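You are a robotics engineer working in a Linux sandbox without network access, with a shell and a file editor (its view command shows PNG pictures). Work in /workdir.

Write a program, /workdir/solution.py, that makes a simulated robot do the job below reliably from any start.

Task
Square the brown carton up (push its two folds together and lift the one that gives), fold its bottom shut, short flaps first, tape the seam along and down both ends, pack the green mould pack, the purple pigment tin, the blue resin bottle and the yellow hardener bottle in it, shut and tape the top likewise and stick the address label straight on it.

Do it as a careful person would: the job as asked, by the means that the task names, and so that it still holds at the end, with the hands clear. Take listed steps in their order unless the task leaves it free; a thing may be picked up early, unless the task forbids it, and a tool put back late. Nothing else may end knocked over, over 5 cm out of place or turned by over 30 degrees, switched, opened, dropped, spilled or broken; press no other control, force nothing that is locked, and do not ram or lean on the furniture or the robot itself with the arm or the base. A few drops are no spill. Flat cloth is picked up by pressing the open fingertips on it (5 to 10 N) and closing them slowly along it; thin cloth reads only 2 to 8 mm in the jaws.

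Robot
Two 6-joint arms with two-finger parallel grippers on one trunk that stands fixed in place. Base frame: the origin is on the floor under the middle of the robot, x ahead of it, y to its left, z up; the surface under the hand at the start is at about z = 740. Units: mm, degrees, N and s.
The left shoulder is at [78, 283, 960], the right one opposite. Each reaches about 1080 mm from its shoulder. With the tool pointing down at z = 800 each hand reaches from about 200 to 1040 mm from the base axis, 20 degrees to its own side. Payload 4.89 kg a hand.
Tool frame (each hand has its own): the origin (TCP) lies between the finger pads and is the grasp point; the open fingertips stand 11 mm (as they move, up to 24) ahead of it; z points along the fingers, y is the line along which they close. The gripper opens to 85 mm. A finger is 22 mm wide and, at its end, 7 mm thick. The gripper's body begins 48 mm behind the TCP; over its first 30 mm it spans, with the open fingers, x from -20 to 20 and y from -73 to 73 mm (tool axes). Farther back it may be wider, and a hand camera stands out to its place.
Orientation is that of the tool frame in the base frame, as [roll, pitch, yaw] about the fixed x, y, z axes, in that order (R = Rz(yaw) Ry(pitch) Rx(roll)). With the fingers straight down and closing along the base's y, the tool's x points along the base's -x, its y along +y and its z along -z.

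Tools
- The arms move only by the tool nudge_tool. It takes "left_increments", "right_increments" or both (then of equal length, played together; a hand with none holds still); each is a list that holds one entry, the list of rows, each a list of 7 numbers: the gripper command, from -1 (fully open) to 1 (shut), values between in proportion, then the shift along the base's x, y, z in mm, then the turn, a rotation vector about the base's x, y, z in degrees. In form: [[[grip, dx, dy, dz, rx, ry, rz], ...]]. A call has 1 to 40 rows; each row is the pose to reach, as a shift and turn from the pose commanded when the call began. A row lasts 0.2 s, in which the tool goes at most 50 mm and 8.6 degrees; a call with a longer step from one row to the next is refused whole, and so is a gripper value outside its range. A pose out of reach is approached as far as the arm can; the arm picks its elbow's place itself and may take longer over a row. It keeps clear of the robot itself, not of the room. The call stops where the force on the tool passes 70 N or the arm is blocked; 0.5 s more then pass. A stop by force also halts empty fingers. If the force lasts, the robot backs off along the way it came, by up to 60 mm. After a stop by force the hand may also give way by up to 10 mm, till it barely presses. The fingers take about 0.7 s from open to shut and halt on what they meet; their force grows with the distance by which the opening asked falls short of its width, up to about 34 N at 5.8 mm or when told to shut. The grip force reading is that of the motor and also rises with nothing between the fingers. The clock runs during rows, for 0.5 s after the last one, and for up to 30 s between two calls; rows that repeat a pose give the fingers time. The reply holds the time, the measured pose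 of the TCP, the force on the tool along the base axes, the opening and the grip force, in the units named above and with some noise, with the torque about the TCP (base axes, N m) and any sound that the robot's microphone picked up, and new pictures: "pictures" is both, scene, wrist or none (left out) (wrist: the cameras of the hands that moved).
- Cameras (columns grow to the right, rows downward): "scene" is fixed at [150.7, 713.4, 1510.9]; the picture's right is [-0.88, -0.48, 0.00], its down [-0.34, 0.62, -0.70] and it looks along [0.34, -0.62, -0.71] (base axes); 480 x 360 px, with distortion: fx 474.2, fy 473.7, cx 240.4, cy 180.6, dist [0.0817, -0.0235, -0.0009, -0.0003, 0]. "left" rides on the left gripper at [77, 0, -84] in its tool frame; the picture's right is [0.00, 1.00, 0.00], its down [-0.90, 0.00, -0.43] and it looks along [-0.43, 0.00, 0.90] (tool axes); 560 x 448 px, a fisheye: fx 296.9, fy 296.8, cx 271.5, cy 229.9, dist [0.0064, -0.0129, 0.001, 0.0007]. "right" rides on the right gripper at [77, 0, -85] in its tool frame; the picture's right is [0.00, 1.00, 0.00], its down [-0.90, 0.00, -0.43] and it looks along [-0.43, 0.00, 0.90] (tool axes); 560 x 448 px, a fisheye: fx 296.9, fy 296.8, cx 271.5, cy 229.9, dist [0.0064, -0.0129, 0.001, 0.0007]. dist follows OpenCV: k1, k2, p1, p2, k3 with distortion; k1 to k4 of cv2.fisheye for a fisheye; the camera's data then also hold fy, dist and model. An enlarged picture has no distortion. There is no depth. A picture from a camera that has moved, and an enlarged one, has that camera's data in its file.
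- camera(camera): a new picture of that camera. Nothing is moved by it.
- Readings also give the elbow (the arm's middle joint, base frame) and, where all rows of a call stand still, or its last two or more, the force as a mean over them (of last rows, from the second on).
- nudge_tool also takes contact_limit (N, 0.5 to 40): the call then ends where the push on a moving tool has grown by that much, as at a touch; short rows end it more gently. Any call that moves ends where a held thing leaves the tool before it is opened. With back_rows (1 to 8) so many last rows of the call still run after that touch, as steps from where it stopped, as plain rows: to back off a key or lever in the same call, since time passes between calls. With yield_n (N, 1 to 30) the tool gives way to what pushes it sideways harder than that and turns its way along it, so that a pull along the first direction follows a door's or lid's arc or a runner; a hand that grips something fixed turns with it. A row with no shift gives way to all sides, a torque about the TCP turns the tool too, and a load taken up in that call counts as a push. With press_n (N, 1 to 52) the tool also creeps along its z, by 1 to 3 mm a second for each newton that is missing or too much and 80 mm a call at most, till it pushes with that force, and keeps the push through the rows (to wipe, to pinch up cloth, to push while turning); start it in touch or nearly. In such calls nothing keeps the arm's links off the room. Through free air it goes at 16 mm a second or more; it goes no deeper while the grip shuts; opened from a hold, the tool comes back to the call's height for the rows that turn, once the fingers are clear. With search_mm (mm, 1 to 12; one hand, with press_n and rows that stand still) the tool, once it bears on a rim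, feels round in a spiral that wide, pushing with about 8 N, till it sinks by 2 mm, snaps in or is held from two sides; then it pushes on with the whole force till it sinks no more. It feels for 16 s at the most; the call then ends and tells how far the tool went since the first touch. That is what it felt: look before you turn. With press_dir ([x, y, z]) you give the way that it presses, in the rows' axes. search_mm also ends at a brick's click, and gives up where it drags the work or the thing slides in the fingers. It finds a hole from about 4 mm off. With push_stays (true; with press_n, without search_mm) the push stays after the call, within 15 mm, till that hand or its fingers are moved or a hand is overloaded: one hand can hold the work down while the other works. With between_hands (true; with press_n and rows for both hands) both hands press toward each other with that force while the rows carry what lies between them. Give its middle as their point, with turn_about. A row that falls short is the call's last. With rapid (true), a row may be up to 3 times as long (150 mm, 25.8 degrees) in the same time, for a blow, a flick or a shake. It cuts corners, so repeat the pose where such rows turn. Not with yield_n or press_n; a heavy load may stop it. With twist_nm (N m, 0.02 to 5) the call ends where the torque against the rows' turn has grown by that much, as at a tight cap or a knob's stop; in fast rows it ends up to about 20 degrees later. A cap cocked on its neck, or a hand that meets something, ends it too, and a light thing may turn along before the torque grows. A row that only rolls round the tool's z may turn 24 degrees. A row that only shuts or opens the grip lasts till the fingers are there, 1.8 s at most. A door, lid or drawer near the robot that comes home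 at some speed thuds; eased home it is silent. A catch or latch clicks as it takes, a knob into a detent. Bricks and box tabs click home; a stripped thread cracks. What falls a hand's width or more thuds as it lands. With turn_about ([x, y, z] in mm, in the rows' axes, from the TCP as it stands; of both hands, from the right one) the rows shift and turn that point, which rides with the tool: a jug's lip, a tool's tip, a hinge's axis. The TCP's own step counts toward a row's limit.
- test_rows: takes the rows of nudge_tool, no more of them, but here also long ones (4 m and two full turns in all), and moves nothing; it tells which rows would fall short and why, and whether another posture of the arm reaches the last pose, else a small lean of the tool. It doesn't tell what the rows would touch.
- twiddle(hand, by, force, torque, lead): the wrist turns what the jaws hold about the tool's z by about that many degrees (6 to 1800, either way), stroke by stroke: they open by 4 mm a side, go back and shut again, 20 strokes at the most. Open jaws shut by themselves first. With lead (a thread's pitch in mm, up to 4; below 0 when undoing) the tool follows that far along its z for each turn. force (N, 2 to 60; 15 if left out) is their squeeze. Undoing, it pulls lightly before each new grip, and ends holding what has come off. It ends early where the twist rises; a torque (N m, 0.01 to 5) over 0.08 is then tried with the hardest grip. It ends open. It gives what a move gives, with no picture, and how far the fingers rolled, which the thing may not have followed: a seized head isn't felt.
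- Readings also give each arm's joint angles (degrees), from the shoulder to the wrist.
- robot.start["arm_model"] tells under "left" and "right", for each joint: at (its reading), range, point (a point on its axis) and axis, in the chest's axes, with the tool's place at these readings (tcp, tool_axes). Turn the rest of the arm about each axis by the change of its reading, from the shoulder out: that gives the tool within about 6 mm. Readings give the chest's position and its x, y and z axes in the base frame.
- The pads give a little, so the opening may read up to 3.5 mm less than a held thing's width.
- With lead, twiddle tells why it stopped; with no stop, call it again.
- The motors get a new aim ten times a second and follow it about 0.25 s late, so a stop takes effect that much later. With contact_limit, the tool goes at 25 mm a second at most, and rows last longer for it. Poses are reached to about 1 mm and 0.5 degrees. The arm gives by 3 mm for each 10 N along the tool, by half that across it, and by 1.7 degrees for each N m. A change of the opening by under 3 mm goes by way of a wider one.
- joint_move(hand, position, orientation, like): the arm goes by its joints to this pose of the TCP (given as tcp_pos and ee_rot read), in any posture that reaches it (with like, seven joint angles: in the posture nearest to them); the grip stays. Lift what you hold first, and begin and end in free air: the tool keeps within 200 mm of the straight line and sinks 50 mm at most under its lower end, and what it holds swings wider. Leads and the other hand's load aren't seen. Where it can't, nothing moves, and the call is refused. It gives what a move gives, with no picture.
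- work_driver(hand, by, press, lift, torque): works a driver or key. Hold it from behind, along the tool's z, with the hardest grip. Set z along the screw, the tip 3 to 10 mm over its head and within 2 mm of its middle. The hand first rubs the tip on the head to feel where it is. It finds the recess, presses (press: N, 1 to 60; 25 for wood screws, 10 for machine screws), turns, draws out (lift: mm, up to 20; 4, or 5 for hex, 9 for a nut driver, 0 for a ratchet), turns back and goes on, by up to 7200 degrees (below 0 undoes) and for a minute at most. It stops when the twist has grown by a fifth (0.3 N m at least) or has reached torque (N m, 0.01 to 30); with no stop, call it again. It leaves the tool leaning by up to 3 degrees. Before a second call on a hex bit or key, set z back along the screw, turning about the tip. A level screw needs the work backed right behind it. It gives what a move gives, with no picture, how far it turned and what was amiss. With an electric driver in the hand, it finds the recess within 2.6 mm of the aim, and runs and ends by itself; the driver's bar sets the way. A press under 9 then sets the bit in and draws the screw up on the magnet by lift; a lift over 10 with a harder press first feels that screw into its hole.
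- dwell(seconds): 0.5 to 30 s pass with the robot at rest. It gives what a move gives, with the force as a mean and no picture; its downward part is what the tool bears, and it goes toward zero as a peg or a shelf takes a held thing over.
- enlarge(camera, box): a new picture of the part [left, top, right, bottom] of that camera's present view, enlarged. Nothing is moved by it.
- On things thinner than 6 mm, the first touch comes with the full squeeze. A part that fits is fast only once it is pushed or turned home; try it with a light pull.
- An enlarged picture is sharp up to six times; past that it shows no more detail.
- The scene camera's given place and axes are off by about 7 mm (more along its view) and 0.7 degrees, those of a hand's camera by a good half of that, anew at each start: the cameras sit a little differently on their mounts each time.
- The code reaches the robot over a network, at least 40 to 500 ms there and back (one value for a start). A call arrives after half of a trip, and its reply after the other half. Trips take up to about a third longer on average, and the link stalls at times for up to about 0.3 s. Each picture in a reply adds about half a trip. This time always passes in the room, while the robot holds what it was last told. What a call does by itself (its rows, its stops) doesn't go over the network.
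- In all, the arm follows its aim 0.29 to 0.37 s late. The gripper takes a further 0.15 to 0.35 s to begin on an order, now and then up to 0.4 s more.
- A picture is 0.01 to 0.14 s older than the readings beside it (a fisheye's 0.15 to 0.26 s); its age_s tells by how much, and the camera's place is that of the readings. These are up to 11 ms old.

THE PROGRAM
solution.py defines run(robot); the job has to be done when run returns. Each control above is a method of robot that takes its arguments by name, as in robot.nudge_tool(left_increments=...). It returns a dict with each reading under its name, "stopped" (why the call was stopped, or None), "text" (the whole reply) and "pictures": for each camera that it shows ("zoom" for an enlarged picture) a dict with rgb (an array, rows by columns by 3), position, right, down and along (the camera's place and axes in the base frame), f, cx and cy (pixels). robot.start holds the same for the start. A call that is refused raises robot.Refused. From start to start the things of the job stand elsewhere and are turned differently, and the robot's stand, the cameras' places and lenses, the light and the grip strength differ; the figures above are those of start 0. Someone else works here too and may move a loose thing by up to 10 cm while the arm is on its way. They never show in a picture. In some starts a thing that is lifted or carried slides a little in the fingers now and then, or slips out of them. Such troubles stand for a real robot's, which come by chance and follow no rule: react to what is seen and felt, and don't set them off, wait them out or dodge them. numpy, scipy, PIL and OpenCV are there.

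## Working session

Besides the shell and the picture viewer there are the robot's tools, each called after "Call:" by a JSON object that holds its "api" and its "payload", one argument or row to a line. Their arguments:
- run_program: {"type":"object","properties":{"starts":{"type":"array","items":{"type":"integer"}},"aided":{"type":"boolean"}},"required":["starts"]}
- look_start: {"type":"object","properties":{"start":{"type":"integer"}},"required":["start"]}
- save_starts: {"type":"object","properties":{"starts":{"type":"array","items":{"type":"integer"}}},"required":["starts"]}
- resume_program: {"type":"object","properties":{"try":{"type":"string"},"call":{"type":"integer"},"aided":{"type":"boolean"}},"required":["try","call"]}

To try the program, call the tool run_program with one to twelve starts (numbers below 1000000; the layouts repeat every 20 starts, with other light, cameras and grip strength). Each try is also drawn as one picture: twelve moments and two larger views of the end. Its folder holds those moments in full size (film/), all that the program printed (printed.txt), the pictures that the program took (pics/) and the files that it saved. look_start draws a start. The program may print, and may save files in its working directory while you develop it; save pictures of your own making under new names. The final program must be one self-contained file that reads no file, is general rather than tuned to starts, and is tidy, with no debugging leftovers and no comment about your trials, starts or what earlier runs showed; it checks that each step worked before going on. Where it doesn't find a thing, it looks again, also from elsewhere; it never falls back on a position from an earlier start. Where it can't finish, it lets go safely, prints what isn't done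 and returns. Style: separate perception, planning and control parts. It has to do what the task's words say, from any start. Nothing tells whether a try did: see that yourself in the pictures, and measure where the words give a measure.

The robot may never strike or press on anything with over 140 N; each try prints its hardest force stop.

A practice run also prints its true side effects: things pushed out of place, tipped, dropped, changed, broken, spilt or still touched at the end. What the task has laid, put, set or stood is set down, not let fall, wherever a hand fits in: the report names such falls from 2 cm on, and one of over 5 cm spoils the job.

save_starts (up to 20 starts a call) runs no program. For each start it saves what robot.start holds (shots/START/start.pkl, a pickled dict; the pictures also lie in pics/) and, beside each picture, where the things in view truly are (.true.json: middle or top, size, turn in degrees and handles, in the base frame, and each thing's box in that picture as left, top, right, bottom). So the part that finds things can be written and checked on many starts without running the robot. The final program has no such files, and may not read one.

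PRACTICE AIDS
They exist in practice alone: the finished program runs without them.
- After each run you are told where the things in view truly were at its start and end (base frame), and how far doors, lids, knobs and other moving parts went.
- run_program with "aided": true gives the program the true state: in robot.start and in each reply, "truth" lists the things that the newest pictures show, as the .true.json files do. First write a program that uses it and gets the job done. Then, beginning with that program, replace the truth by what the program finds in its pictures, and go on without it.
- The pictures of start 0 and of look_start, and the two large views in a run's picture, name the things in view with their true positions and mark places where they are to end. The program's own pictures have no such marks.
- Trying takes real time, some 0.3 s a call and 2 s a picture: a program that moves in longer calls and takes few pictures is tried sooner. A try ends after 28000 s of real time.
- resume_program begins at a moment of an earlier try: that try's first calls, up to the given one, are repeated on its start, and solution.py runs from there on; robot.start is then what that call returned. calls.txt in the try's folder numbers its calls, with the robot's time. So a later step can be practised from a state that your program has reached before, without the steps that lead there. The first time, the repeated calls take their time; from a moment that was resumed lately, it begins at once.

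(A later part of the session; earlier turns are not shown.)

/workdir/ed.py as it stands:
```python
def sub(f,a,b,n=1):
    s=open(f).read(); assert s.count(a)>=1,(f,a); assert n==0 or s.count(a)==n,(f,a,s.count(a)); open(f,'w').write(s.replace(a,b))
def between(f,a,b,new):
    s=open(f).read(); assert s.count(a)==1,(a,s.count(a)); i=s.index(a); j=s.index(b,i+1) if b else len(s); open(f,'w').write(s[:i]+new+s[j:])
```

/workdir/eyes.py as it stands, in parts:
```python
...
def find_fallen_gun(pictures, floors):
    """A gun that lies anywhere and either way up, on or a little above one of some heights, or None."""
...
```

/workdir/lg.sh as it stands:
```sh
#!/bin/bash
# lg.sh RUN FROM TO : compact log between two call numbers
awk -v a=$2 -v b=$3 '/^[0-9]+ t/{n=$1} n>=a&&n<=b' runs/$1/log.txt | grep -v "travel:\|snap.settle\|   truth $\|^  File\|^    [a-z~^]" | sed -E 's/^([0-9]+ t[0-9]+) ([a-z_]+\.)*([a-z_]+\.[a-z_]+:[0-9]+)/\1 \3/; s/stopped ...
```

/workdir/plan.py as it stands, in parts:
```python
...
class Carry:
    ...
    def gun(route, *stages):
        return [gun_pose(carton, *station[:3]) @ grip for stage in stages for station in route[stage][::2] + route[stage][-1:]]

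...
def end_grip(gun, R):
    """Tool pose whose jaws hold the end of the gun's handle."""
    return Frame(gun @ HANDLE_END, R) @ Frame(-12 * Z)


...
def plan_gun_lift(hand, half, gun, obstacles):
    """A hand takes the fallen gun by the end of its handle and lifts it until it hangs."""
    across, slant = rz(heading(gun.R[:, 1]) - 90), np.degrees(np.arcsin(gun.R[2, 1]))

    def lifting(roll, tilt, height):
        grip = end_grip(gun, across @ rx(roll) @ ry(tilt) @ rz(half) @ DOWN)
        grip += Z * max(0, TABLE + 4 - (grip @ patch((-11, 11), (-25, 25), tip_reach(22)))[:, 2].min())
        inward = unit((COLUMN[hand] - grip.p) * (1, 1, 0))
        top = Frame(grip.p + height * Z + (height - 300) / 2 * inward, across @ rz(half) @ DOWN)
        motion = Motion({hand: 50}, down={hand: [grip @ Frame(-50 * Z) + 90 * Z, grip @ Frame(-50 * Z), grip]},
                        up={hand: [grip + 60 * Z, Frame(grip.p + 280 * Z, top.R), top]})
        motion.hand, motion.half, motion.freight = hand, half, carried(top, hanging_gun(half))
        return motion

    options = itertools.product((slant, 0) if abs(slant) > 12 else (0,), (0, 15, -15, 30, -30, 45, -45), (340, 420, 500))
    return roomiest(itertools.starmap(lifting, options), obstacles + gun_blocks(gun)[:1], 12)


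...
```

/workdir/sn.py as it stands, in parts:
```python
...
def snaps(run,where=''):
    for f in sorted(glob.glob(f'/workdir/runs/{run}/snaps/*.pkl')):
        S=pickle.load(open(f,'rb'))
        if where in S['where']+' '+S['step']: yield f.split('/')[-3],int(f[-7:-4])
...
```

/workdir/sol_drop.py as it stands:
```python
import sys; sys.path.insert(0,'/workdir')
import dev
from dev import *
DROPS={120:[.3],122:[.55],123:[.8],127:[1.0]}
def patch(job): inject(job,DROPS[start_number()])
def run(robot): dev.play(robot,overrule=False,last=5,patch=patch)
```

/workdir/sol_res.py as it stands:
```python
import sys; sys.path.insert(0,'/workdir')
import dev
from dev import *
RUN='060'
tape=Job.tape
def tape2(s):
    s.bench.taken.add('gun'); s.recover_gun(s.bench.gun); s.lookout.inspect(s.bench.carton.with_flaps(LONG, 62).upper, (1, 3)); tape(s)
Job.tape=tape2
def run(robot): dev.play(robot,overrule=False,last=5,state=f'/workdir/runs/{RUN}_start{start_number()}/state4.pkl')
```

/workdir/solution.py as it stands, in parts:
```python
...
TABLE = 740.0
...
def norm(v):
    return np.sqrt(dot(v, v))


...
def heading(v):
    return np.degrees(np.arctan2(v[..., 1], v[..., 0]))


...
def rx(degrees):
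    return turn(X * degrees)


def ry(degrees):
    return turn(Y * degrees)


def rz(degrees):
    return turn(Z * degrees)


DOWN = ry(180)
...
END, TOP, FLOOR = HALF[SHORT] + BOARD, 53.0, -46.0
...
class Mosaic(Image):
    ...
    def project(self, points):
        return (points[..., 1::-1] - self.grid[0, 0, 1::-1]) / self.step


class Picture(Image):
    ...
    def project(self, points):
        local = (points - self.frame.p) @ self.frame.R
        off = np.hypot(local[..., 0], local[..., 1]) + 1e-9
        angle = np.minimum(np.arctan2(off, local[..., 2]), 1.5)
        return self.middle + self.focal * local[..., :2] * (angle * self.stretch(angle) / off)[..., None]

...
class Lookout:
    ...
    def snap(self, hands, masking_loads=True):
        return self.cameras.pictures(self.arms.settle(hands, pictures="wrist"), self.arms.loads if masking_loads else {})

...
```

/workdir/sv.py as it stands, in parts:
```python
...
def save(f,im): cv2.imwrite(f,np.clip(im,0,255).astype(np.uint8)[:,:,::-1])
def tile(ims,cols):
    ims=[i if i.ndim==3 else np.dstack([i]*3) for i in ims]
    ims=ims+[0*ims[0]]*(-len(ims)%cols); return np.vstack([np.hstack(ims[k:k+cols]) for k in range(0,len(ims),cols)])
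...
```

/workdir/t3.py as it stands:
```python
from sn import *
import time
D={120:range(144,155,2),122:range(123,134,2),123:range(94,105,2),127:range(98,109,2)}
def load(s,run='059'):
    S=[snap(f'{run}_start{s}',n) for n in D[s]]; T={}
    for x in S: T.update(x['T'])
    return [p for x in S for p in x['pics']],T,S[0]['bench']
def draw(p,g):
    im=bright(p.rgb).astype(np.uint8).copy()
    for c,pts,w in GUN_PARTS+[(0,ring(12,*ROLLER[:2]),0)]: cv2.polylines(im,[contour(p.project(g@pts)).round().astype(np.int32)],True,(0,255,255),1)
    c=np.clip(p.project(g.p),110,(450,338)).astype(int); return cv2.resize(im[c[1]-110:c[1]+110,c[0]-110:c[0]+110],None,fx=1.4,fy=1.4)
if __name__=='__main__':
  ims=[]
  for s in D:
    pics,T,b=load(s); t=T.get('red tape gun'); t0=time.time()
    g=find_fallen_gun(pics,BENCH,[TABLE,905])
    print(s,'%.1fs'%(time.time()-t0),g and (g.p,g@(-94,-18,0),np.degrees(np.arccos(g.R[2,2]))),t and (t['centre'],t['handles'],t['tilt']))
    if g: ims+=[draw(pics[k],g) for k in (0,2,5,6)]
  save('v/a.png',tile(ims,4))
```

Call:
{"api": "resume_program", "payload": {
  "try": "060_start127",
  "call": 108,
  "aided": true
}}

```text
start 127: the program ran to its end; ended at 675 s after 161 calls; force stops 0; side effects: none; picture: runs/061_start127/film.png
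truly, at the start (base frame, mm): brown carton middle [353.0, 7.0, 742.0], turned -76.0 degrees; green mould pack middle [411.0, -269.0, 761.0], turned -83.0 degrees; brown carton inside top [310.0, -4.0, 808.0], turned -76.0 degrees; purple pigment tin middle [237.0, -143.0, 756.0], turned 139.0 degrees; blue resin bottle middle [655.0, -331.0, 780.0], turned -73.0 degrees; yellow hardener bottle middle [512.0, -246.0, 775.0], turned 64.0 degrees; address label middle [614.0, -210.0, 815.0], turned -102.0 degrees; carton leaflet middle [727.0, 94.0, 873.0], turned -96.0 degrees; light switch rocker middle [886.0, 50.0, 1193.0], turned to 7.0 degrees (shut -7.0, open 7.0); brown carton front top flap middle [434.0, 28.0, 742.0], turned to 0.0 degrees (shut 90.0, open 0.0); brown carton left top flap middle [423.0, 56.0, 748.0], turned to 0.0 degrees (shut 90.0, open 0.0); brown carton back top flap middle [466.0, -98.0, 750.0], turned to 0.0 degrees (shut 90.0, open 0.0); garden leaflet middle [726.0, -588.0, 873.0], turned -90.0 degrees; red cottage roof middle [532.0, -388.0, 771.0], turned -90.0 degrees; brown carton right top flap middle [470.0, -128.0, 744.0], turned to -0.0 degrees (shut 90.0, open 0.0); label feeder middle [692.0, -226.0, 808.0], turned -102.0 degrees
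truly, at the end (base frame, mm): brown carton middle [483.0, 102.0, 856.0], turned -178.0 degrees; green mould pack middle [570.0, -288.0, 761.0], turned -83.0 degrees; brown carton inside top [486.0, 35.0, 901.0], turned -178.0 degrees; purple pigment tin middle [236.0, -147.0, 756.0], turned 140.0 degrees; blue resin bottle middle [655.0, -331.0, 780.0], turned -73.0 degrees; yellow hardener bottle middle [512.0, -246.0, 775.0], turned 64.0 degrees; address label middle [614.0, -210.0, 815.0], turned -102.0 degrees; brown carton front bottom flap middle [484.0, 68.0, 907.0], turned to 90.4 degrees (shut 90.0, open 0.0); brown carton back bottom flap middle [481.0, 1.0, 907.0], turned to 90.4 degrees (shut 90.0, open 0.0); brown carton right bottom flap middle [419.0, 31.0, 903.0], turned to 90.2 degrees (shut 90.0, open 0.0); brown carton left bottom flap middle [546.0, 39.0, 899.0], turned to 96.6 degrees (shut 90.0, open 0.0); brown carton back wall middle [482.0, -32.0, 856.0], turned to 93.0 degrees (shut 90.0, open 0.0); brown carton left wall middle [579.0, 39.0, 856.0], turned to 87.0 degrees (shut 90.0, open 0.0); brown carton right wall middle [386.0, 31.0, 856.0], turned to 87.0 degrees (shut 90.0, open 0.0); brown carton front top flap middle [483.0, 101.0, 773.0], turned to 0.3 degrees (shut 90.0, open 0.0); brown carton left top flap middle [579.0, 39.0, 777.0], turned to -0.1 degrees (shut 90.0, open 0.0)
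truly, parts that move: light switch rocker turns from -7 (shut) to 7 (open) degrees: 7 at the start, 7 to 7 on the way, 7 at the end; brown carton front top flap turns from 90 (shut) to 0 (open) degrees: 0 at the start, -0.2 to 0.6 on the way, 0.3 at the end; brown carton left top flap turns from 90 (shut) to 0 (open) degrees: 0 at the start, -0.2 to 0 on the way, -0.1 at the end; brown carton back top flap turns from 90 (shut) to 0 (open) degrees: 0 at the start, 0 to 1.5 on the way, 1.4 at the end; brown carton right top flap turns from 90 (shut) to 0 (open) degrees: -0 at the start, -0 to 0.1 on the way, 0.1 at the end; brown carton right wall turns from 90 (shut) to 0 (open) degrees: 2 at the start, 2 to 134.9 on the way, 87 at the end; brown carton back wall turns from 90 (shut) to 0 (open) degrees: 178 at the start, 45.1 to 178 on the way, 93 at the end; brown carton right bottom flap turns from 90 (shut) to 0 (open) degrees: -0 at the start, -0 to 149.4 on the way, 90.2 at the end
ALL DONE
clock 672.2 calls 159
```

```bash
cd /workdir && cp good_055.py solution.py; grep -n "INJECT\|STOCK\|FAILED\|approached\|moved \|STOP\|HEARD" runs/061_start127/log.txt | sed -E 's/ +/ /g' | cut -c1-260 | head -50; ./lg.sh 061_start127 14 60 | grep -v "tours\|truth" | head -60
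```

```text
26: STOCK gun [606. -82. 761.] handle [ 682.6 -139.2 756.9] yaw 153 tilt 160 true [[606.0, -86.0, 767.0], [[683.0, -142.0, 761.0]], 154.0, 176] carton [297.1 38.1 856. ] green[ 568. -288. 761.] purple[ 237. -143. 756.] blue[ 652. -330. 780.] yellow[ 510. -246.
31: approached gun margin 9
33:19 t336 recover_gun.drag:781 l[576 -59 824] F[0.1 1. 1. ] o16.4 STOP stopped in row 3 (left hand): the force on the tool changed by as much 
43: ** moved red tape gun [606.0, -86.0, 767.0] -> [377.0, -116.0, 767.0] yaw 154.0 160.0 tilt 176
62: STOCK gun [ 376. -114. 767.] handle [ 457.6 -162.8 756.2] yaw 160 tilt 169 true [[377.0, -116.0, 767.0], [[459.0, -165.0, 761.0]], 160.0, 176] carton [296.7 38.1 856. ] green[ 568. -288. 761.] purple[ 236. -146. 756.] blue[ 652. -331. 780.] yellow[ 510. -2
67: approached gun margin 6
77:48 t425 recover_gun.fetch_gun.touch:756 l[ 497 324 1038] F[-0.1 0. -3.3] o21.9 STOP stopped in row 10 (left hand): the force on the tool changed by as muc 
84: ** moved red tape gun [377.0, -116.0, 767.0] -> [396.0, 282.0, 769.0] yaw 160.0 31.0 tilt 0
103: STOCK gun [394.4 282.8 769. ] handle [323.5 218.4 769. ] yaw 31 tilt 0 true [[396.0, 282.0, 769.0], [[326.0, 219.0, 769.0]], 31.0, 0] carton [289.7 29.5 856. ] green[ 568. -288. 761.] purple[ 236. -148. 756.] blue[ 652. -331. 780.] yellow[ 510. -246. 775.
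109: approached carton margin 45
113:70 t495 recover_gun.carry:784 l[458 119 868] F[0.2 3.7 0.4] o60.8 r[461 -53 867] F[ 0.2 -3.8 0.3] o60.4 STOP stopped in row 4 (right hand): the force on the tool changed by as muc 
130: approached carton margin 30
134:82 t518 grasp.approach.make_room.carry:614 l[479 121 869] F[-1.2 2.5 -0.2] o60.5 r[483 -52 868] F[ 0.8 -1.5 -1. ] o60.6 STOP stopped in row 4 (right hand): the force on the tool changed by as muc 
145: approached gun margin 12
157: ** moved red tape gun [396.0, 282.0, 769.0] -> [389.0, 237.0, 949.0] yaw 31.0 17.0 tilt 13
163: ** moved red tape gun [389.0, 237.0, 949.0] -> [682.0, 40.0, 1051.0] yaw 17.0 -178.0 tilt 90
167: approached carton margin 24
178:109 t569 lay_strip.run_over.bear.roll:165 r[ 634 39 1056]e[ 1.8 -0.5 0.1] F[ 4.4 -0.3 -4.3] o22.1 HEARD rip 
179:110 t571 lay_strip.run_over.bear.roll:165 r[ 634 40 1067]e[ 2.3 -0.3 -0.7] F[ 4.3 -0.3 -4.5] o22.1 HEARD rip 
180:111 t573 lay_strip.run_over.bear.roll:165 r[ 633 39 1080]e[ 1.7 -0.7 -0.1] F[ 4.7 -0.2 -4.5] o22.1 HEARD rip 
182:113 t577 lay_strip.run_over.bear.roll:165 r[ 620 40 1109]e[ 0.1 -0.4 2.4] F[0.8 0.3 2.8] o22.1 HEARD rip 
183:114 t579 lay_strip.run_over.bear.roll:165 r[ 587 40 1113]e[-0.1 0.3 2.9] F[ 1.2 -0.1 4.6] o22.1 HEARD rip 
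184:115 t582 lay_strip.run_over.bear.roll:165 r[ 554 39 1115]e[0.8 0. 2.9] F[ 0.9 -0.1 5.5] o22.1 HEARD rip 
185:116 t585 lay_strip.run_over.bear.roll:165 r[ 520 38 1115]e[0.3 0.3 2.4] F[ 0.4 -0. 3.3] o22.1 HEARD rip 
186:117 t586 tape.lay_strip.shift:732 l[420 34 950] F[-0.4 0.1 0.3] o47.1 STOP stopped in row 2 (left hand): the held thing left the tool; the comman 
189:120 t592 lay_strip.run_over.bear.roll:165 r[ 483 37 1114]e[1. 0.3 3.1] F[ 0.4 -0.2 -0.3] o22.1 HEARD rip 
191:122 t596 lay_strip.run_over.bear.roll:165 r[ 446 36 1110]e[0.8 0.1 4.4] F[1. 0.2 4.1] o22.1 HEARD rip 
192:123 t599 lay_strip.run_over.bear.roll:165 r[ 407 36 1104]e[0.1 0.1 4.6] F[ 0.7 -0.1 4.7] o22.1 HEARD rip 
193:124 t602 lay_strip.run_over.bear.roll:165 r[ 370 34 1094]e[ 1.5 -0.3 4.5] F[ 1. -0. 5.3] o22.1 HEARD rip 
194:125 t605 lay_strip.run_over.bear.roll:165 r[ 328 33 1082]e[ 0.5 -0.1 4.7] F[0.1 0.1 3.6] o22.1 HEARD rip 
195:126 t608 lay_strip.run_over.bear.roll:165 r[ 292 33 1066]e[1.1 0.2 4. ] F[0.6 0.1 2.8] o22.1 HEARD rip 
196:127 t611 lay_strip.run_over.bear.roll:165 r[ 256 32 1049]e[-0.1 0.4 3.6] F[-0.3 -0.3 2.3] o22.1 HEARD rip 
202:133 t622 tape.lay_strip.roll:738 r[ 218 31 1025]e[-2.5 0.2 6.6] F[-7.4 0.3 7.6] o22.1 HEARD rip, rip 
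211:142 t636 lay_strip.run_over.bear.roll:165 r[ 228 31 1006]e[-1. -0.2 2.2] F[-5.3 0.2 -2.4] o22.1 HEARD rip 
212:143 t638 lay_strip.run_over.bear.roll:165 r[229 31 997]e[-0.6 -0.4 2.4] F[-5.5 0.2 -2.6] o22.1 HEARD rip 
216:147 t646 tape.lay_strip.cut.roll:179 r[ 282 33 1027]e[-1.4 0.7 1.9] F[-5.2 0.5 -2.7] o22.1 HEARD snap 
221: ** moved red tape gun [682.0, 40.0, 1051.0] -> [390.0, 238.0, 952.0] yaw -178.0 17.0 tilt 12
 place_carton [296.9 37.9 856. ] yaw 5.9 score 0.46 upper [98. 49. 91. 48.]
 place_carton [297.1 38.1 856. ] yaw 5.6 score 0.53 upper [98. 49. 91. 48.]
 STOCK gun [606. -82. 761.] handle [682.6 -139.2 756.9] yaw 153 tilt 160 true [[606.0, -86.0, 767.0], [[683.0, -142.0, 761.0]], 154.0, 176] carton [297.1 38.1 856. ] gree
16 t332 go_to.go_to.travel.<genexpr>:127 l[577 -59 927]e[0.6 0.2 1.1] F[0.6 -0.2 0.6] o16.4 
 find gun got-true [0. 4.] -1.9 | known-true [0. 4.] -1.9 | got-known [0. 0.] 0.0 0.0s
 approached gun margin 9
18 t335 recover_gun.drag:781 l[576 -59 828]e[-0.7 -0.4 -0.1] F[-0.2 0. 0.4] o16.4 
19 t336 recover_gun.drag:781 l[576 -59 824] F[0.1 1. 1. ] o16.4 STOP 3l force on the
20 t338 press.shift:78 l[576 -59 822]e[0.1 0.4 1. ] F[-0.6 1.3 2.9] o16.4 
21 t339 press.shift:78 l[576 -58 822]e[0.1 0.7 3.9] F[-2.1 2.5 8.8] o16.4 
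22 t340 press.shift:78 l[576 -59 822]e[0.4 0.5 6.6] F[-3.5 3.2 15.3] o17.0 
23 t342 press.shift:78 l[576 -59 822]e[0.4 0.5 7.4] F[-3.5 3.3 15.6] o17.0 
24 t348 recover_gun.drag:781 l[339 -90 822]e[2.3 -0.7 7.5] F[3.4 0.4 15.4] o16.3 
25 t349 drag.shift:456 l[337 -88 925]e[0.5 0.5 0.6] F[-0.2 0. 0.2] o16.3 
26 t357 take_stock.rise:220 l[336 -88 1101]e[-0.8 0.5 1.2] F[0.7 0.2 0.5] o16.3 r[522 -318 1109]e[0.2 -0.3 0.2] F[-0.3 0.1 0.7] o60.4 
 ** moved red tape gun [606.0, -86.0, 767.0] -> [377.0, -116.0, 767.0] yaw 154.0 160.0 tilt 176
 place_carton [296.5 37.8 856. ] yaw 5.6 score 0.53 upper [98. 49. 91. 48.]
 place_carton [296.7 38.1 856. ] yaw 5.5 score 0.52 upper [98. 49. 91. 48.]
 STOCK gun [376. -114. 767.] handle [457.6 -162.8 756.2] yaw 160 tilt 169 true [[377.0, -116.0, 767.0], [[459.0, -165.0, 761.0]], 160.0, 176] carton [296.7 38.1 856. ] gr
39 t399 go_to.go_to.travel.<genexpr>:127 l[491 -176 908]e[-0.5 -0.5 0.5] F[-0.5 -0.4 -0.3] o50.3 r[449 -480 1100]e[-1. 0.1 0.1] F[-0.3 0. 0.6] o60.4 
 find gun got-true [-1. 2.] 6.8 | known-true [-1. 2.] 6.8 | got-known [0. 0.] 0.0 0.0s
 approached gun margin 6
41 t401 fetch_gun.grasp:748 l[491 -174 818]e[-0. 1.3 -0.2] F[-0.2 0.3 0.3] o50.3 
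 find gun got-true [-1. 2.] 6.8 | known-true [-1. 2.] 6.8 | got-known [0. 0.] 0.0 0.0s
43 t405 fetch_gun.grasp:748 l[490 -175 768]e[-0.9 0.2 0.5] F[0.5 -0.3 0.4] o50.3 
44 t407 grasp.grip:438 l[490 -175 768]e[-1. -0. 0.5] F[-0.1 -0.1 0.2] o21.9 
45 t414 recover_gun.fetch_gun:777 l[457 -127 1188]e[0.8 -0.4 0.6] F[-0.1 0.1 -3.9] o21.9 
46 t418 go_to.go_to.travel.<genexpr>:127 l[502 327 1151]e[0.4 -0.3 -0.3] F[-0.2 0.2 -3.8] o21.9 
47 t422 recover_gun.fetch_gun:777 l[496 325 1060]e[0.2 0.4 -0.3] F[0.2 -0.2 -4.3] o21.9 
48 t425 fetch_gun.touch:756 l[497 324 1038] F[-0.1 0. -3.3] o21.9 STOP 10l force on the
49 t433 recover_gun.fetch_gun:777 l[274 189 784]e[-1.2 -0.7 4.8] F[1.2 -0.2 12.2] o21.9 
50 t436 release.grip:89 l[274 189 786]e[-1.8 -0.6 5.9] F[0.1 0. 0.3] o50.4 
51 t437 recover_gun.fetch_gun:777 l[274 189 909]e[-1.8 -0.5 -0.6] F[0.1 -0.5 0.8] o50.4 
52 t446 take_stock.rise:220 l[274 190 1100]e[-1.5 0. -0.2] F[-0.2 0. -0.2] o50.4 r[449 -480 1100]e[-0.6 0.3 -0.2] F[-0.3 -0.4 0.7] o60.4 
 ** moved red tape gun [377.0, -116.0, 767.0] -> [396.0, 282.0, 769.0] yaw 160.0 31.0 tilt 0
```

```bash
cd /workdir && cat > e1.py <<'EOF'
from ed import *
sub('plan.py','''    across, slant = rz(heading(gun.R[:, 1]) - 90), np.degrees(np.arcsin(gun.R[2, 1]))

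    def lifting(roll, tilt, height):
        grip = end_grip(gun, across @ rx(roll) @ ry(tilt) @ rz(half) @ DOWN)
''','''    across, slant = rz(heading(gun.R[:, 1]) - 90), np.degrees(np.arcsin(gun.R[2, 1]))

    def lifting(tilt, height):
        grip = end_grip(gun, across @ rx(slant * (abs(slant) > 25)) @ ry(tilt) @ rz(half) @ DOWN)
''')
sub('plan.py','itertools.product((slant, 0) if abs(slant) > 12 else (0,), (0, 15','itertools.product((0, 15')
sub('sol_drop.py','DROPS={120:[.3],122:[.55],123:[.8],127:[1.0]}','DROPS={124:[None,.25],126:[None,None,.95],128:[None,None,None,.15],129:[.45,None,None,.7]}')
sub('sol_drop.py','last=5,','')
EOF
python3 e1.py; cp sol_drop.py solution.py
```

```text
(no output)
```

Call:
{"api": "run_program", "payload": {
  "starts": [124,126,128,129],
  "aided": true
}}

```text
start 124: the program ran to its end; ended at 762 s after 278 calls; force stops 0; side effects: none; picture: runs/062_start124/film.png
truly, at the start (base frame, mm): green mould pack middle [390.0, -250.0, 761.0], turned -125.0 degrees; brown carton inside top [398.0, 32.0, 808.0], turned -106.0 degrees; purple pigment tin middle [282.0, -272.0, 756.0], turned 17.0 degrees; blue resin bottle middle [349.0, -330.0, 780.0], turned 19.0 degrees; yellow hardener bottle middle [552.0, -232.0, 775.0], turned -113.0 degrees; address label middle [615.0, -259.0, 815.0], turned -101.0 degrees; carton leaflet middle [726.0, 37.0, 873.0], turned -93.0 degrees; red cottage roof middle [532.0, -388.0, 771.0], turned -90.0 degrees; red tape gun middle [445.0, 231.0, 769.0], turned -4.0 degrees; upper cottage storey middle [435.0, -358.0, 767.0], turned -110.0 degrees; brown carton left top flap middle [526.0, 28.0, 748.0], turned to 0.0 degrees (shut 90.0, open 0.0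); garden leaflet middle [726.0, -588.0, 873.0], turned -90.0 degrees; brown carton left wall middle [449.0, 49.0, 748.0], turned to 2.0 degrees (shut 90.0, open 0.0); brown carton front top flap middle [522.0, -2.0, 742.0], turned to 0.0 degrees (shut 90.0, open 0.0); lower cottage storey middle [357.0, -403.0, 763.0], turned -75.0 degrees; label feeder middle [693.0, -275.0, 808.0], turned -101.0 degrees
truly, at the end (base frame, mm): brown carton middle [537.0, 113.0, 856.0], turned 173.0 degrees; green mould pack middle [491.0, -289.0, 761.0], turned -124.0 degrees; brown carton inside top [530.0, 47.0, 901.0], turned 173.0 degrees; purple pigment tin middle [282.0, -272.0, 756.0], turned 17.0 degrees; blue resin bottle middle [349.0, -330.0, 780.0], turned 19.0 degrees; yellow hardener bottle middle [570.0, -173.0, 775.0], turned 157.0 degrees; address label middle [615.0, -259.0, 815.0], turned -101.0 degrees; brown carton front bottom flap middle [534.0, 80.0, 907.0], turned to 90.5 degrees (shut 90.0, open 0.0); red tape gun middle [498.0, 228.0, 792.0], turned -165.0 degrees; brown carton right bottom flap middle [463.0, 53.0, 902.0], turned to 92.2 degrees (shut 90.0, open 0.0); brown carton left bottom flap middle [590.0, 41.0, 901.0], turned to 93.7 degrees (shut 90.0, open 0.0); upper cottage storey middle [435.0, -358.0, 767.0], turned -110.0 degrees; red cottage roof middle [532.0, -388.0, 771.0], turned -90.0 degrees; brown carton back bottom flap middle [520.0, 14.0, 907.0], turned to 90.4 degrees (shut 90.0, open 0.0); label feeder middle [693.0, -275.0, 808.0], turned -101.0 degrees; brown carton right wall middle [430.0, 58.0, 856.0], turned to 87.1 degrees (shut 90.0, open 0.0)
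truly, parts that move: brown carton left top flap turns from 90 (shut) to 0 (open) degrees: 0 at the start, 0 to 1.3 on the way, 1.3 at the end; brown carton left wall turns from 90 (shut) to 0 (open) degrees: 2 at the start, 2 to 134.9 on the way, 87.1 at the end; brown carton front top flap turns from 90 (shut) to 0 (open) degrees: 0 at the start, -0.1 to 1.4 on the way, 1.4 at the end; brown carton right top flap turns from 90 (shut) to 0 (open) degrees: -0 at the start, -0 to -0 on the way, -0 at the end; brown carton right wall turns from 90 (shut) to 0 (open) degrees: 2 at the start, 2 to 134.9 on the way, 87.1 at the end; brown carton back top flap turns from 90 (shut) to 0 (open) degrees: 0 at the start, -0.1 to 1 on the way, 1 at the end; brown carton back wall turns from 90 (shut) to 0 (open) degrees: 178 at the start, 45.1 to 178 on the way, 92.9 at the end; brown carton right bottom flap turns from 90 (shut) to 0 (open) degrees: -0 at the start, -0 to 153.2 on the way, 92.2 at the end
FAILED tape its bottom Failed('the fingers get no hold on the gun')
clock 747.0 calls 276

start 126: the program ran to its end; ended at 1260 s after 504 calls; force stops 0; side effects: none; picture: runs/062_start126/film.png
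truly, at the start (base frame, mm): brown carton middle [452.0, -28.0, 742.0], turned -125.0 degrees; green mould pack middle [574.0, -193.0, 761.0], turned 1.0 degrees; brown carton inside top [416.0, -2.0, 808.0], turned -125.0 degrees; purple pigment tin middle [245.0, -230.0, 756.0], turned 162.0 degrees; blue resin bottle middle [595.0, 67.0, 780.0], turned -66.0 degrees; yellow hardener bottle middle [242.0, 0.0, 775.0], turned 55.0 degrees; address label middle [616.0, -237.0, 815.0], turned -79.0 degrees; red cottage roof middle [532.0, -338.0, 771.0], turned -90.0 degrees; label feeder middle [695.0, -222.0, 808.0], turned -79.0 degrees; upper cottage storey middle [435.0, -308.0, 767.0], turned -110.0 degrees; light switch rocker middle [885.0, 100.0, 1193.0], turned to 7.0 degrees (shut -7.0, open 7.0); carton leaflet middle [767.0, 128.0, 873.0], turned -92.0 degrees; garden leaflet middle [726.0, -538.0, 873.0], turned -90.0 degrees; brown carton back top flap middle [446.0, -182.0, 750.0], turned to 0.0 degrees (shut 90.0, open 0.0); lower cottage storey middle [357.0, -353.0, 763.0], turned -75.0 degrees; red tape gun middle [388.0, 258.0, 769.0], turned -1.0 degrees
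truly, at the end (base frame, mm): brown carton middle [486.0, 126.0, 792.0], turned 1.0 degrees; address label middle [488.0, 27.0, 845.0], turned -89.0 degrees; brown carton front top flap middle [486.0, 93.0, 843.0], turned to 90.4 degrees (shut 90.0, open 0.0); brown carton back top flap middle [490.0, 25.0, 843.0], turned to 90.4 degrees (shut 90.0, open 0.0); brown carton left top flap middle [424.0, 59.0, 838.0], turned to 92.4 degrees (shut 90.0, open 0.0); brown carton right top flap middle [552.0, 59.0, 837.0], turned to 93.4 degrees (shut 90.0, open 0.0); brown carton back wall middle [490.0, -8.0, 792.0], turned to 91.3 degrees (shut 90.0, open 0.0); brown carton left wall middle [391.0, 58.0, 792.0], turned to 88.7 degrees (shut 90.0, open 0.0); brown carton right wall middle [585.0, 60.0, 792.0], turned to 88.7 degrees (shut 90.0, open 0.0); carton leaflet middle [804.0, 131.0, 873.0], turned -90.0 degrees; red tape gun middle [388.0, 259.0, 769.0], turned -1.0 degrees; light switch rocker middle [885.0, 100.0, 1193.0], turned to 7.0 degrees (shut -7.0, open 7.0); upper cottage storey middle [435.0, -308.0, 767.0], turned -110.0 degrees; red turret top middle [282.0, -293.0, 754.0], turned -90.0 degrees; lower cottage storey middle [357.0, -353.0, 763.0], turned -75.0 degrees; label feeder middle [695.0, -222.0, 808.0], turned -79.0 degrees
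truly, parts that move: light switch rocker turns from -7 (shut) to 7 (open) degrees: 7 at the start, 7 to 7 on the way, 7 at the end; brown carton back top flap turns from 90 (shut) to 0 (open) degrees: 0 at the start, -106 to 90.5 on the way, 90.4 at the end; brown carton back wall turns from 90 (shut) to 0 (open) degrees: 178 at the start, 45.2 to 178 on the way, 91.3 at the end; brown carton back bottom flap turns from 90 (shut) to 0 (open) degrees: 0 at the start, -0.7 to 90.6 on the way, 90 at the end; door lever turns from 0 (shut) to 40 (open) degrees: -0 at the start, -0 to -0 on the way, -0 at the end; brown carton left top flap turns from 90 (shut) to 0 (open) degrees: 0 at the start, 0 to 153.4 on the way, 92.4 at the end; brown carton left wall turns from 90 (shut) to 0 (open) degrees: 2 at the start, 2 to 134.8 on the way, 88.7 at the end; brown carton front top flap turns from 90 (shut) to 0 (open) degrees: 0 at the start, -110.4 to 90.5 on the way, 90.4 at the end
ALL DONE
clock 1256.4 calls 502

start 128: the program ran to its end; ended at 1161 s after 483 calls; force stops 0; side effects: none; picture: runs/062_start128/film.png
truly, at the start (base frame, mm): brown carton middle [442.0, 194.0, 742.0], turned -93.0 degrees; green mould pack middle [293.0, -125.0, 761.0], turned -169.0 degrees; brown carton inside top [397.0, 196.0, 808.0], turned -93.0 degrees; purple pigment tin middle [514.0, -128.0, 756.0], turned 120.0 degrees; blue resin bottle middle [622.0, 98.0, 780.0], turned -92.0 degrees; yellow hardener bottle middle [593.0, 40.0, 775.0], turned -61.0 degrees; address label middle [602.0, -93.0, 815.0], turned -90.0 degrees; red tape gun middle [459.0, 393.0, 769.0], turned 3.0 degrees; carton leaflet middle [811.0, 231.0, 873.0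], turned -92.0 degrees; upper cottage storey middle [485.0, -208.0, 767.0], turned -110.0 degrees; label feeder middle [682.0, -93.0, 808.0], turned -90.0 degrees; red cottage roof middle [582.0, -238.0, 771.0], turned -90.0 degrees; brown carton left top flap middle [523.0, 220.0, 748.0], turned to 0.0 degrees (shut 90.0, open 0.0); lower cottage storey middle [407.0, -253.0, 763.0], turned -75.0 degrees; brown carton front top flap middle [525.0, 190.0, 742.0], turned to 0.0 degrees (shut 90.0, open 0.0); brown carton left wall middle [443.0, 224.0, 748.0], turned to 2.0 degrees (shut 90.0, open 0.0)
truly, at the end (base frame, mm): brown carton middle [503.0, 130.0, 792.0], turned -2.0 degrees; address label middle [602.0, -93.0, 815.0], turned -90.0 degrees; brown carton front top flap middle [501.0, 96.0, 843.0], turned to 90.4 degrees (shut 90.0, open 0.0); upper cottage storey middle [485.0, -208.0, 767.0], turned -110.0 degrees; red cottage roof middle [582.0, -238.0, 771.0], turned -90.0 degrees; red tape gun middle [379.0, 224.0, 789.0], turned -157.0 degrees; lower cottage storey middle [407.0, -253.0, 763.0], turned -75.0 degrees; brown carton right top flap middle [565.0, 59.0, 839.0], turned to 90.8 degrees (shut 90.0, open 0.0); brown carton left top flap middle [438.0, 66.0, 838.0], turned to 91.6 degrees (shut 90.0, open 0.0); garden base middle [482.0, -438.0, 753.0], turned -90.0 degrees; brown carton back top flap middle [501.0, 29.0, 843.0], turned to 90.3 degrees (shut 90.0, open 0.0); fir tree middle [327.0, -356.0, 773.0], turned -90.0 degrees; garden leaflet middle [776.0, -438.0, 873.0], turned -90.0 degrees; fir tree middle [329.0, -423.0, 773.0], turned -90.0 degrees; carton leaflet middle [811.0, 231.0, 873.0], turned -92.0 degrees; battery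 tea light middle [322.0, -273.0, 757.0], turned -90.0 degrees
truly, parts that move: brown carton left top flap turns from 90 (shut) to 0 (open) degrees: 0 at the start, 0 to 152.9 on the way, 91.6 at the end; brown carton front top flap turns from 90 (shut) to 0 (open) degrees: 0 at the start, -111.6 to 90.5 on the way, 90.4 at the end; brown carton left wall turns from 90 (shut) to 0 (open) degrees: 2 at the start, 2 to 134.8 on the way, 88.6 at the end; brown carton left bottom flap turns from 90 (shut) to 0 (open) degrees: 0 at the start, 0 to 153.8 on the way, 89.7 at the end; brown carton front bottom flap turns from 90 (shut) to 0 (open) degrees: 0 at the start, -2.2 to 90.6 on the way, 90 at the end; light switch rocker turns from -7 (shut) to 7 (open) degrees: 7 at the start, 7 to 7 on the way, 7 at the end; brown carton back top flap turns from 90 (shut) to 0 (open) degrees: 0 at the start, -108.1 to 90.4 on the way, 90.3 at the end; brown carton back wall turns from 90 (shut) to 0 (open) degrees: 178 at the start, 45.2 to 178 on the way, 91.4 at the end
FAILED tape its top Failed('the fingers get no hold on the gun')
clock 1146.7 calls 481

start 129: the program ran to its end; ended at 854 s after 295 calls; force stops 0; side effects: none; picture: runs/062_start129/film.png
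truly, at the start (base frame, mm): brown carton middle [401.0, 133.0, 742.0], turned -125.0 degrees; green mould pack middle [342.0, -155.0, 761.0], turned 23.0 degrees; brown carton inside top [364.0, 159.0, 808.0], turned -125.0 degrees; purple pigment tin middle [227.0, -192.0, 756.0], turned -87.0 degrees; blue resin bottle middle [565.0, 61.0, 780.0], turned 60.0 degrees; yellow hardener bottle middle [471.0, -91.0, 775.0], turned -114.0 degrees; address label middle [561.0, -178.0, 815.0], turned -77.0 degrees; label feeder middle [639.0, -160.0, 808.0], turned -77.0 degrees; carton leaflet middle [744.0, 185.0, 873.0], turned -81.0 degrees; red cottage roof middle [532.0, -288.0, 771.0], turned -90.0 degrees; red tape gun middle [411.0, 333.0, 769.0], turned 0.0 degrees; brown carton left top flap middle [483.0, 112.0, 748.0], turned to 0.0 degrees (shut 90.0, open 0.0); brown carton left wall middle [418.0, 158.0, 748.0], turned to 2.0 degrees (shut 90.0, open 0.0); garden leaflet middle [726.0, -488.0, 873.0], turned -90.0 degrees; brown carton front top flap middle [470.0, 86.0, 742.0], turned to 0.0 degrees (shut 90.0, open 0.0); upper cottage storey middle [435.0, -258.0, 767.0], turned -110.0 degrees
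truly, at the end (base frame, mm): brown carton middle [476.0, 183.0, 856.0], turned -171.0 degrees; green mould pack middle [261.0, -95.0, 761.0], turned 23.0 degrees; brown carton inside top [487.0, 117.0, 901.0], turned -171.0 degrees; purple pigment tin middle [227.0, -192.0, 756.0], turned -87.0 degrees; blue resin bottle middle [645.0, -236.0, 780.0], turned -30.0 degrees; yellow hardener bottle middle [570.0, -391.0, 775.0], turned -114.0 degrees; address label middle [561.0, -178.0, 815.0], turned -77.0 degrees; brown carton front bottom flap middle [480.0, 158.0, 929.0], turned to 49.3 degrees (shut 90.0, open 0.0); brown carton left bottom flap middle [546.0, 128.0, 903.0], turned to 90.4 degrees (shut 90.0, open 0.0); brown carton back bottom flap middle [487.0, 75.0, 929.0], turned to 49.8 degrees (shut 90.0, open 0.0); brown carton right bottom flap middle [421.0, 105.0, 900.0], turned to 96.1 degrees (shut 90.0, open 0.0); red cottage roof middle [532.0, -288.0, 771.0], turned -90.0 degrees; brown carton right wall middle [388.0, 101.0, 856.0], turned to 87.0 degrees (shut 90.0, open 0.0); upper cottage storey middle [435.0, -258.0, 767.0], turned -110.0 degrees; brown carton front top flap middle [477.0, 182.0, 773.0], turned to 1.4 degrees (shut 90.0, open 0.0); brown carton back wall middle [491.0, 50.0, 856.0], turned to 93.0 degrees (shut 90.0, open 0.0)
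truly, parts that move: brown carton left top flap turns from 90 (shut) to 0 (open) degrees: 0 at the start, 0 to 0 on the way, -0 at the end; brown carton left wall turns from 90 (shut) to 0 (open) degrees: 2 at the start, 2 to 134.6 on the way, 87 at the end; brown carton front top flap turns from 90 (shut) to 0 (open) degrees: 0 at the start, -0.1 to 1.5 on the way, 1.4 at the end; brown carton left bottom flap turns from 90 (shut) to 0 (open) degrees: 0 at the start, 0 to 150.1 on the way, 90.4 at the end; brown carton front bottom flap turns from 90 (shut) to 0 (open) degrees: 0 at the start, -1.8 to 85 on the way, 49.3 at the end; light switch rocker turns from -7 (shut) to 7 (open) degrees: 7 at the start, 7 to 7 on the way, 7 at the end; brown carton back top flap turns from 90 (shut) to 0 (open) degrees: 0 at the start, -1 to 0.4 on the way, -1 at the end; brown carton right top flap turns from 90 (shut) to 0 (open) degrees: -0 at the start, -0 to -0 on the way, -0 at the end
FAILED tape its bottom Failed('the fingers get no hold on the gun')
clock 838.8 calls 293
```

```bash
cd /workdir && cp good_055.py solution.py; for s in 124 126 128 129; do echo == $s; grep -n "INJECT\|STOCK\|approached gun" runs/062_start$s/log.txt | grep -v "del s" | sed -E 's/ +/ /g; s/ green.*//' | cut -c1-200 | tail -9; done; cat > t7.py <<'EOF'
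from t3 import *
ims=[]
for s in sys.argv[2:]:
    run=f'{sys.argv[1]}_start{s}'; ns=[n for r,n in snaps(run,'take_stock')][:6]; print(ns)
    S=[snap(run,n) for n in ns]; pics=[p for x in S for p in x['pics']]
    g=find_fallen_gun(pics,(TABLE,S[0]['bench']['carton'].frame.p[2]+TOP)); print(g.p,g.yaw,g.R[:,2])
    pics.sort(key=lambda p:norm(p.project(g.p)-(272,170)))
    ims+=[draw(p,g) for p in pics[:4]]
save('v/a.png',tile(ims,4))
EOF
OMP_NUM_THREADS=1 python3 t7.py 062 124 128 129 126
```

```text
== 124
300: STOCK gun [501. 207. 807.] handle [582.8 249.9 781.8] yaw -164 tilt 18 true [[499.0, 224.0, 792.0], [[590.0, 251.0, 782.0]], -163.0, 90] carton [525.5 47.6 856. ]
305: approached gun margin 13
332: STOCK gun [500. 208. 807.] handle [582.5 250.2 783.1] yaw -164 tilt 17 true [[499.0, 225.0, 792.0], [[590.0, 252.0, 781.0]], -163.0, 90] carton [524.7 47.6 856. ]
337: approached gun margin 14
364: STOCK gun [500. 211. 807.] handle [583.2 251.1 781.9] yaw -165 tilt 18 true [[498.0, 228.0, 792.0], [[589.0, 252.0, 781.0]], -165.0, 90] carton [524.5 47.5 856. ]
369: approached gun margin 13
399: STOCK gun [500. 211. 807.] handle [582.6 251.3 780.4] yaw -165 tilt 19 true [[498.0, 228.0, 792.0], [[589.0, 252.0, 781.0]], -165.0, 90] carton [525.1 47.9 856. ]
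404: approached gun margin 13
431: STOCK gun [500. 211. 805.] handle [583.2 251.2 779.9] yaw -165 tilt 18 true [[498.0, 228.0, 792.0], [[589.0, 252.0, 780.0]], -165.0, 90] carton [524.6 47.6 856. ]
== 126
206: approached gun margin 31
528: approached gun margin 45
545: INJECTED DROP at 0.95 [ 675. 65.9 1090.4]
574: STOCK gun [656. -33. 763.] handle [ 684. -124.2 755.5] yaw 118 tilt 168 true [[652.0, -34.0, 767.0], [[682.0, -125.0, 761.0]], 119.0, 176] carton [421.5 60.2 792.8]
579: approached gun margin 4
614: STOCK gun [535. 173. 769.] handle [562.8 82.4 755.5] yaw 118 tilt 163 true [[533.0, 170.0, 767.0], [[561.0, 79.0, 761.0]], 117.0, 176] carton [398.7 62.1 792.8]
619: approached gun margin 15
655: STOCK gun [353.2 260.7 769. ] handle [280.3 198.6 769. ] yaw 30 tilt 0 true [[354.0, 259.0, 769.0], [[282.0, 198.0, 769.0]], 29.0, 0] carton [399.2 62. 792.8]
685: approached gun margin 45
== 128
660: STOCK gun [410. 177. 791.] handle [466.5 249.9 765.7] yaw -138 tilt 26 true [[402.0, 191.0, 789.0], [[472.0, 253.0, 772.0]], -138.0, 90] carton [499.9 63.9 792.8]
665: approached gun margin 24
696: STOCK gun [401. 186. 793.] handle [463. 253.3 764.9] yaw -144 tilt 26 true [[394.0, 200.0, 789.0], [[468.0, 256.0, 772.0]], -143.0, 90] carton [500. 63.7 792.8]
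701: approached gun margin 24
732: STOCK gun [389. 198. 797.] handle [460.5 256.7 772.3] yaw -151 tilt 27 true [[386.0, 209.0, 789.0], [[466.0, 258.0, 772.0]], -148.0, 90] carton [500. 63.7 792.8]
737: approached gun margin 24
768: STOCK gun [382. 207. 798.8] handle [457.6 258.6 770.8] yaw -157 tilt 24 true [[379.0, 224.0, 789.0], [[465.0, 261.0, 772.0]], -157.0, 90] carton [500. 63.7 792.8]
773: approached gun margin 24
800: STOCK gun [382. 208. 800.8] handle [457.5 258.6 770.9] yaw -157 tilt 24 true [[379.0, 224.0, 789.0], [[465.0, 261.0, 772.0]], -157.0, 90] carton [500. 64. 792.8]
== 129
325: STOCK gun [603. -72. 785.] handle [512.7 -97.5 766. ] yaw 27 tilt 168 true [[600.0, -70.0, 789.0], [[512.0, -102.0, 772.0]], 20.0, 90] carton [483.6 117.1 856. ]
327: approached gun margin 9
354: STOCK gun [603. -72. 783.] handle [512.4 -97.9 766.3] yaw 27 tilt 168 true [[600.0, -70.0, 789.0], [[512.0, -102.0, 772.0]], 20.0, 90] carton [483.6 117.2 856. ]
402: STOCK gun [603. -74. 785.] handle [512.4 -99.9 768.3] yaw 27 tilt 168 true [[600.0, -70.0, 789.0], [[512.0, -102.0, 772.0]], 20.0, 90] carton [483.4 117. 856. ]
404: approached gun margin 9
432: STOCK gun [598. -62. 787.] handle [510.6 -97.2 769.9] yaw 33 tilt 169 true [[593.0, -56.0, 789.0], [[510.0, -99.0, 772.0]], 27.0, 90] carton [483.4 117.1 856. ]
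458: STOCK gun [596. -64. 793.] handle [509.7 -98.3 770. ] yaw 33 tilt 159 true [[593.0, -56.0, 789.0], [[510.0, -99.0, 772.0]], 27.0, 90] carton [483.7 117. 856. ]
463: approached gun margin 9
490: STOCK gun [596. -64. 793.] handle [509.6 -98.2 770.1] yaw 32 tilt 158 true [[593.0, -56.0, 789.0], [[510.0, -99.0, 772.0]], 27.0, 90] carton [483.4 117.1 856. ]
[167, 169, 171, 173, 175, 177]
[499. 208. 807.] -164.45627726921995 [ 0.32 -0.06  0.95]
[369, 371, 373, 375, 377, 379]
[419. 170. 791.] -134.64716820707866 [0.43 0.02 0.9 ]
[113, 115, 117, 119, 121, 123]
[599. -63. 803.] 14.31640706151282 [-0.29 -0.1   0.95]
[318, 320, 322, 324, 326, 328]
[656. -33. 763.] 117.70658693555777 [ 0.17  0.13 -0.98]
```

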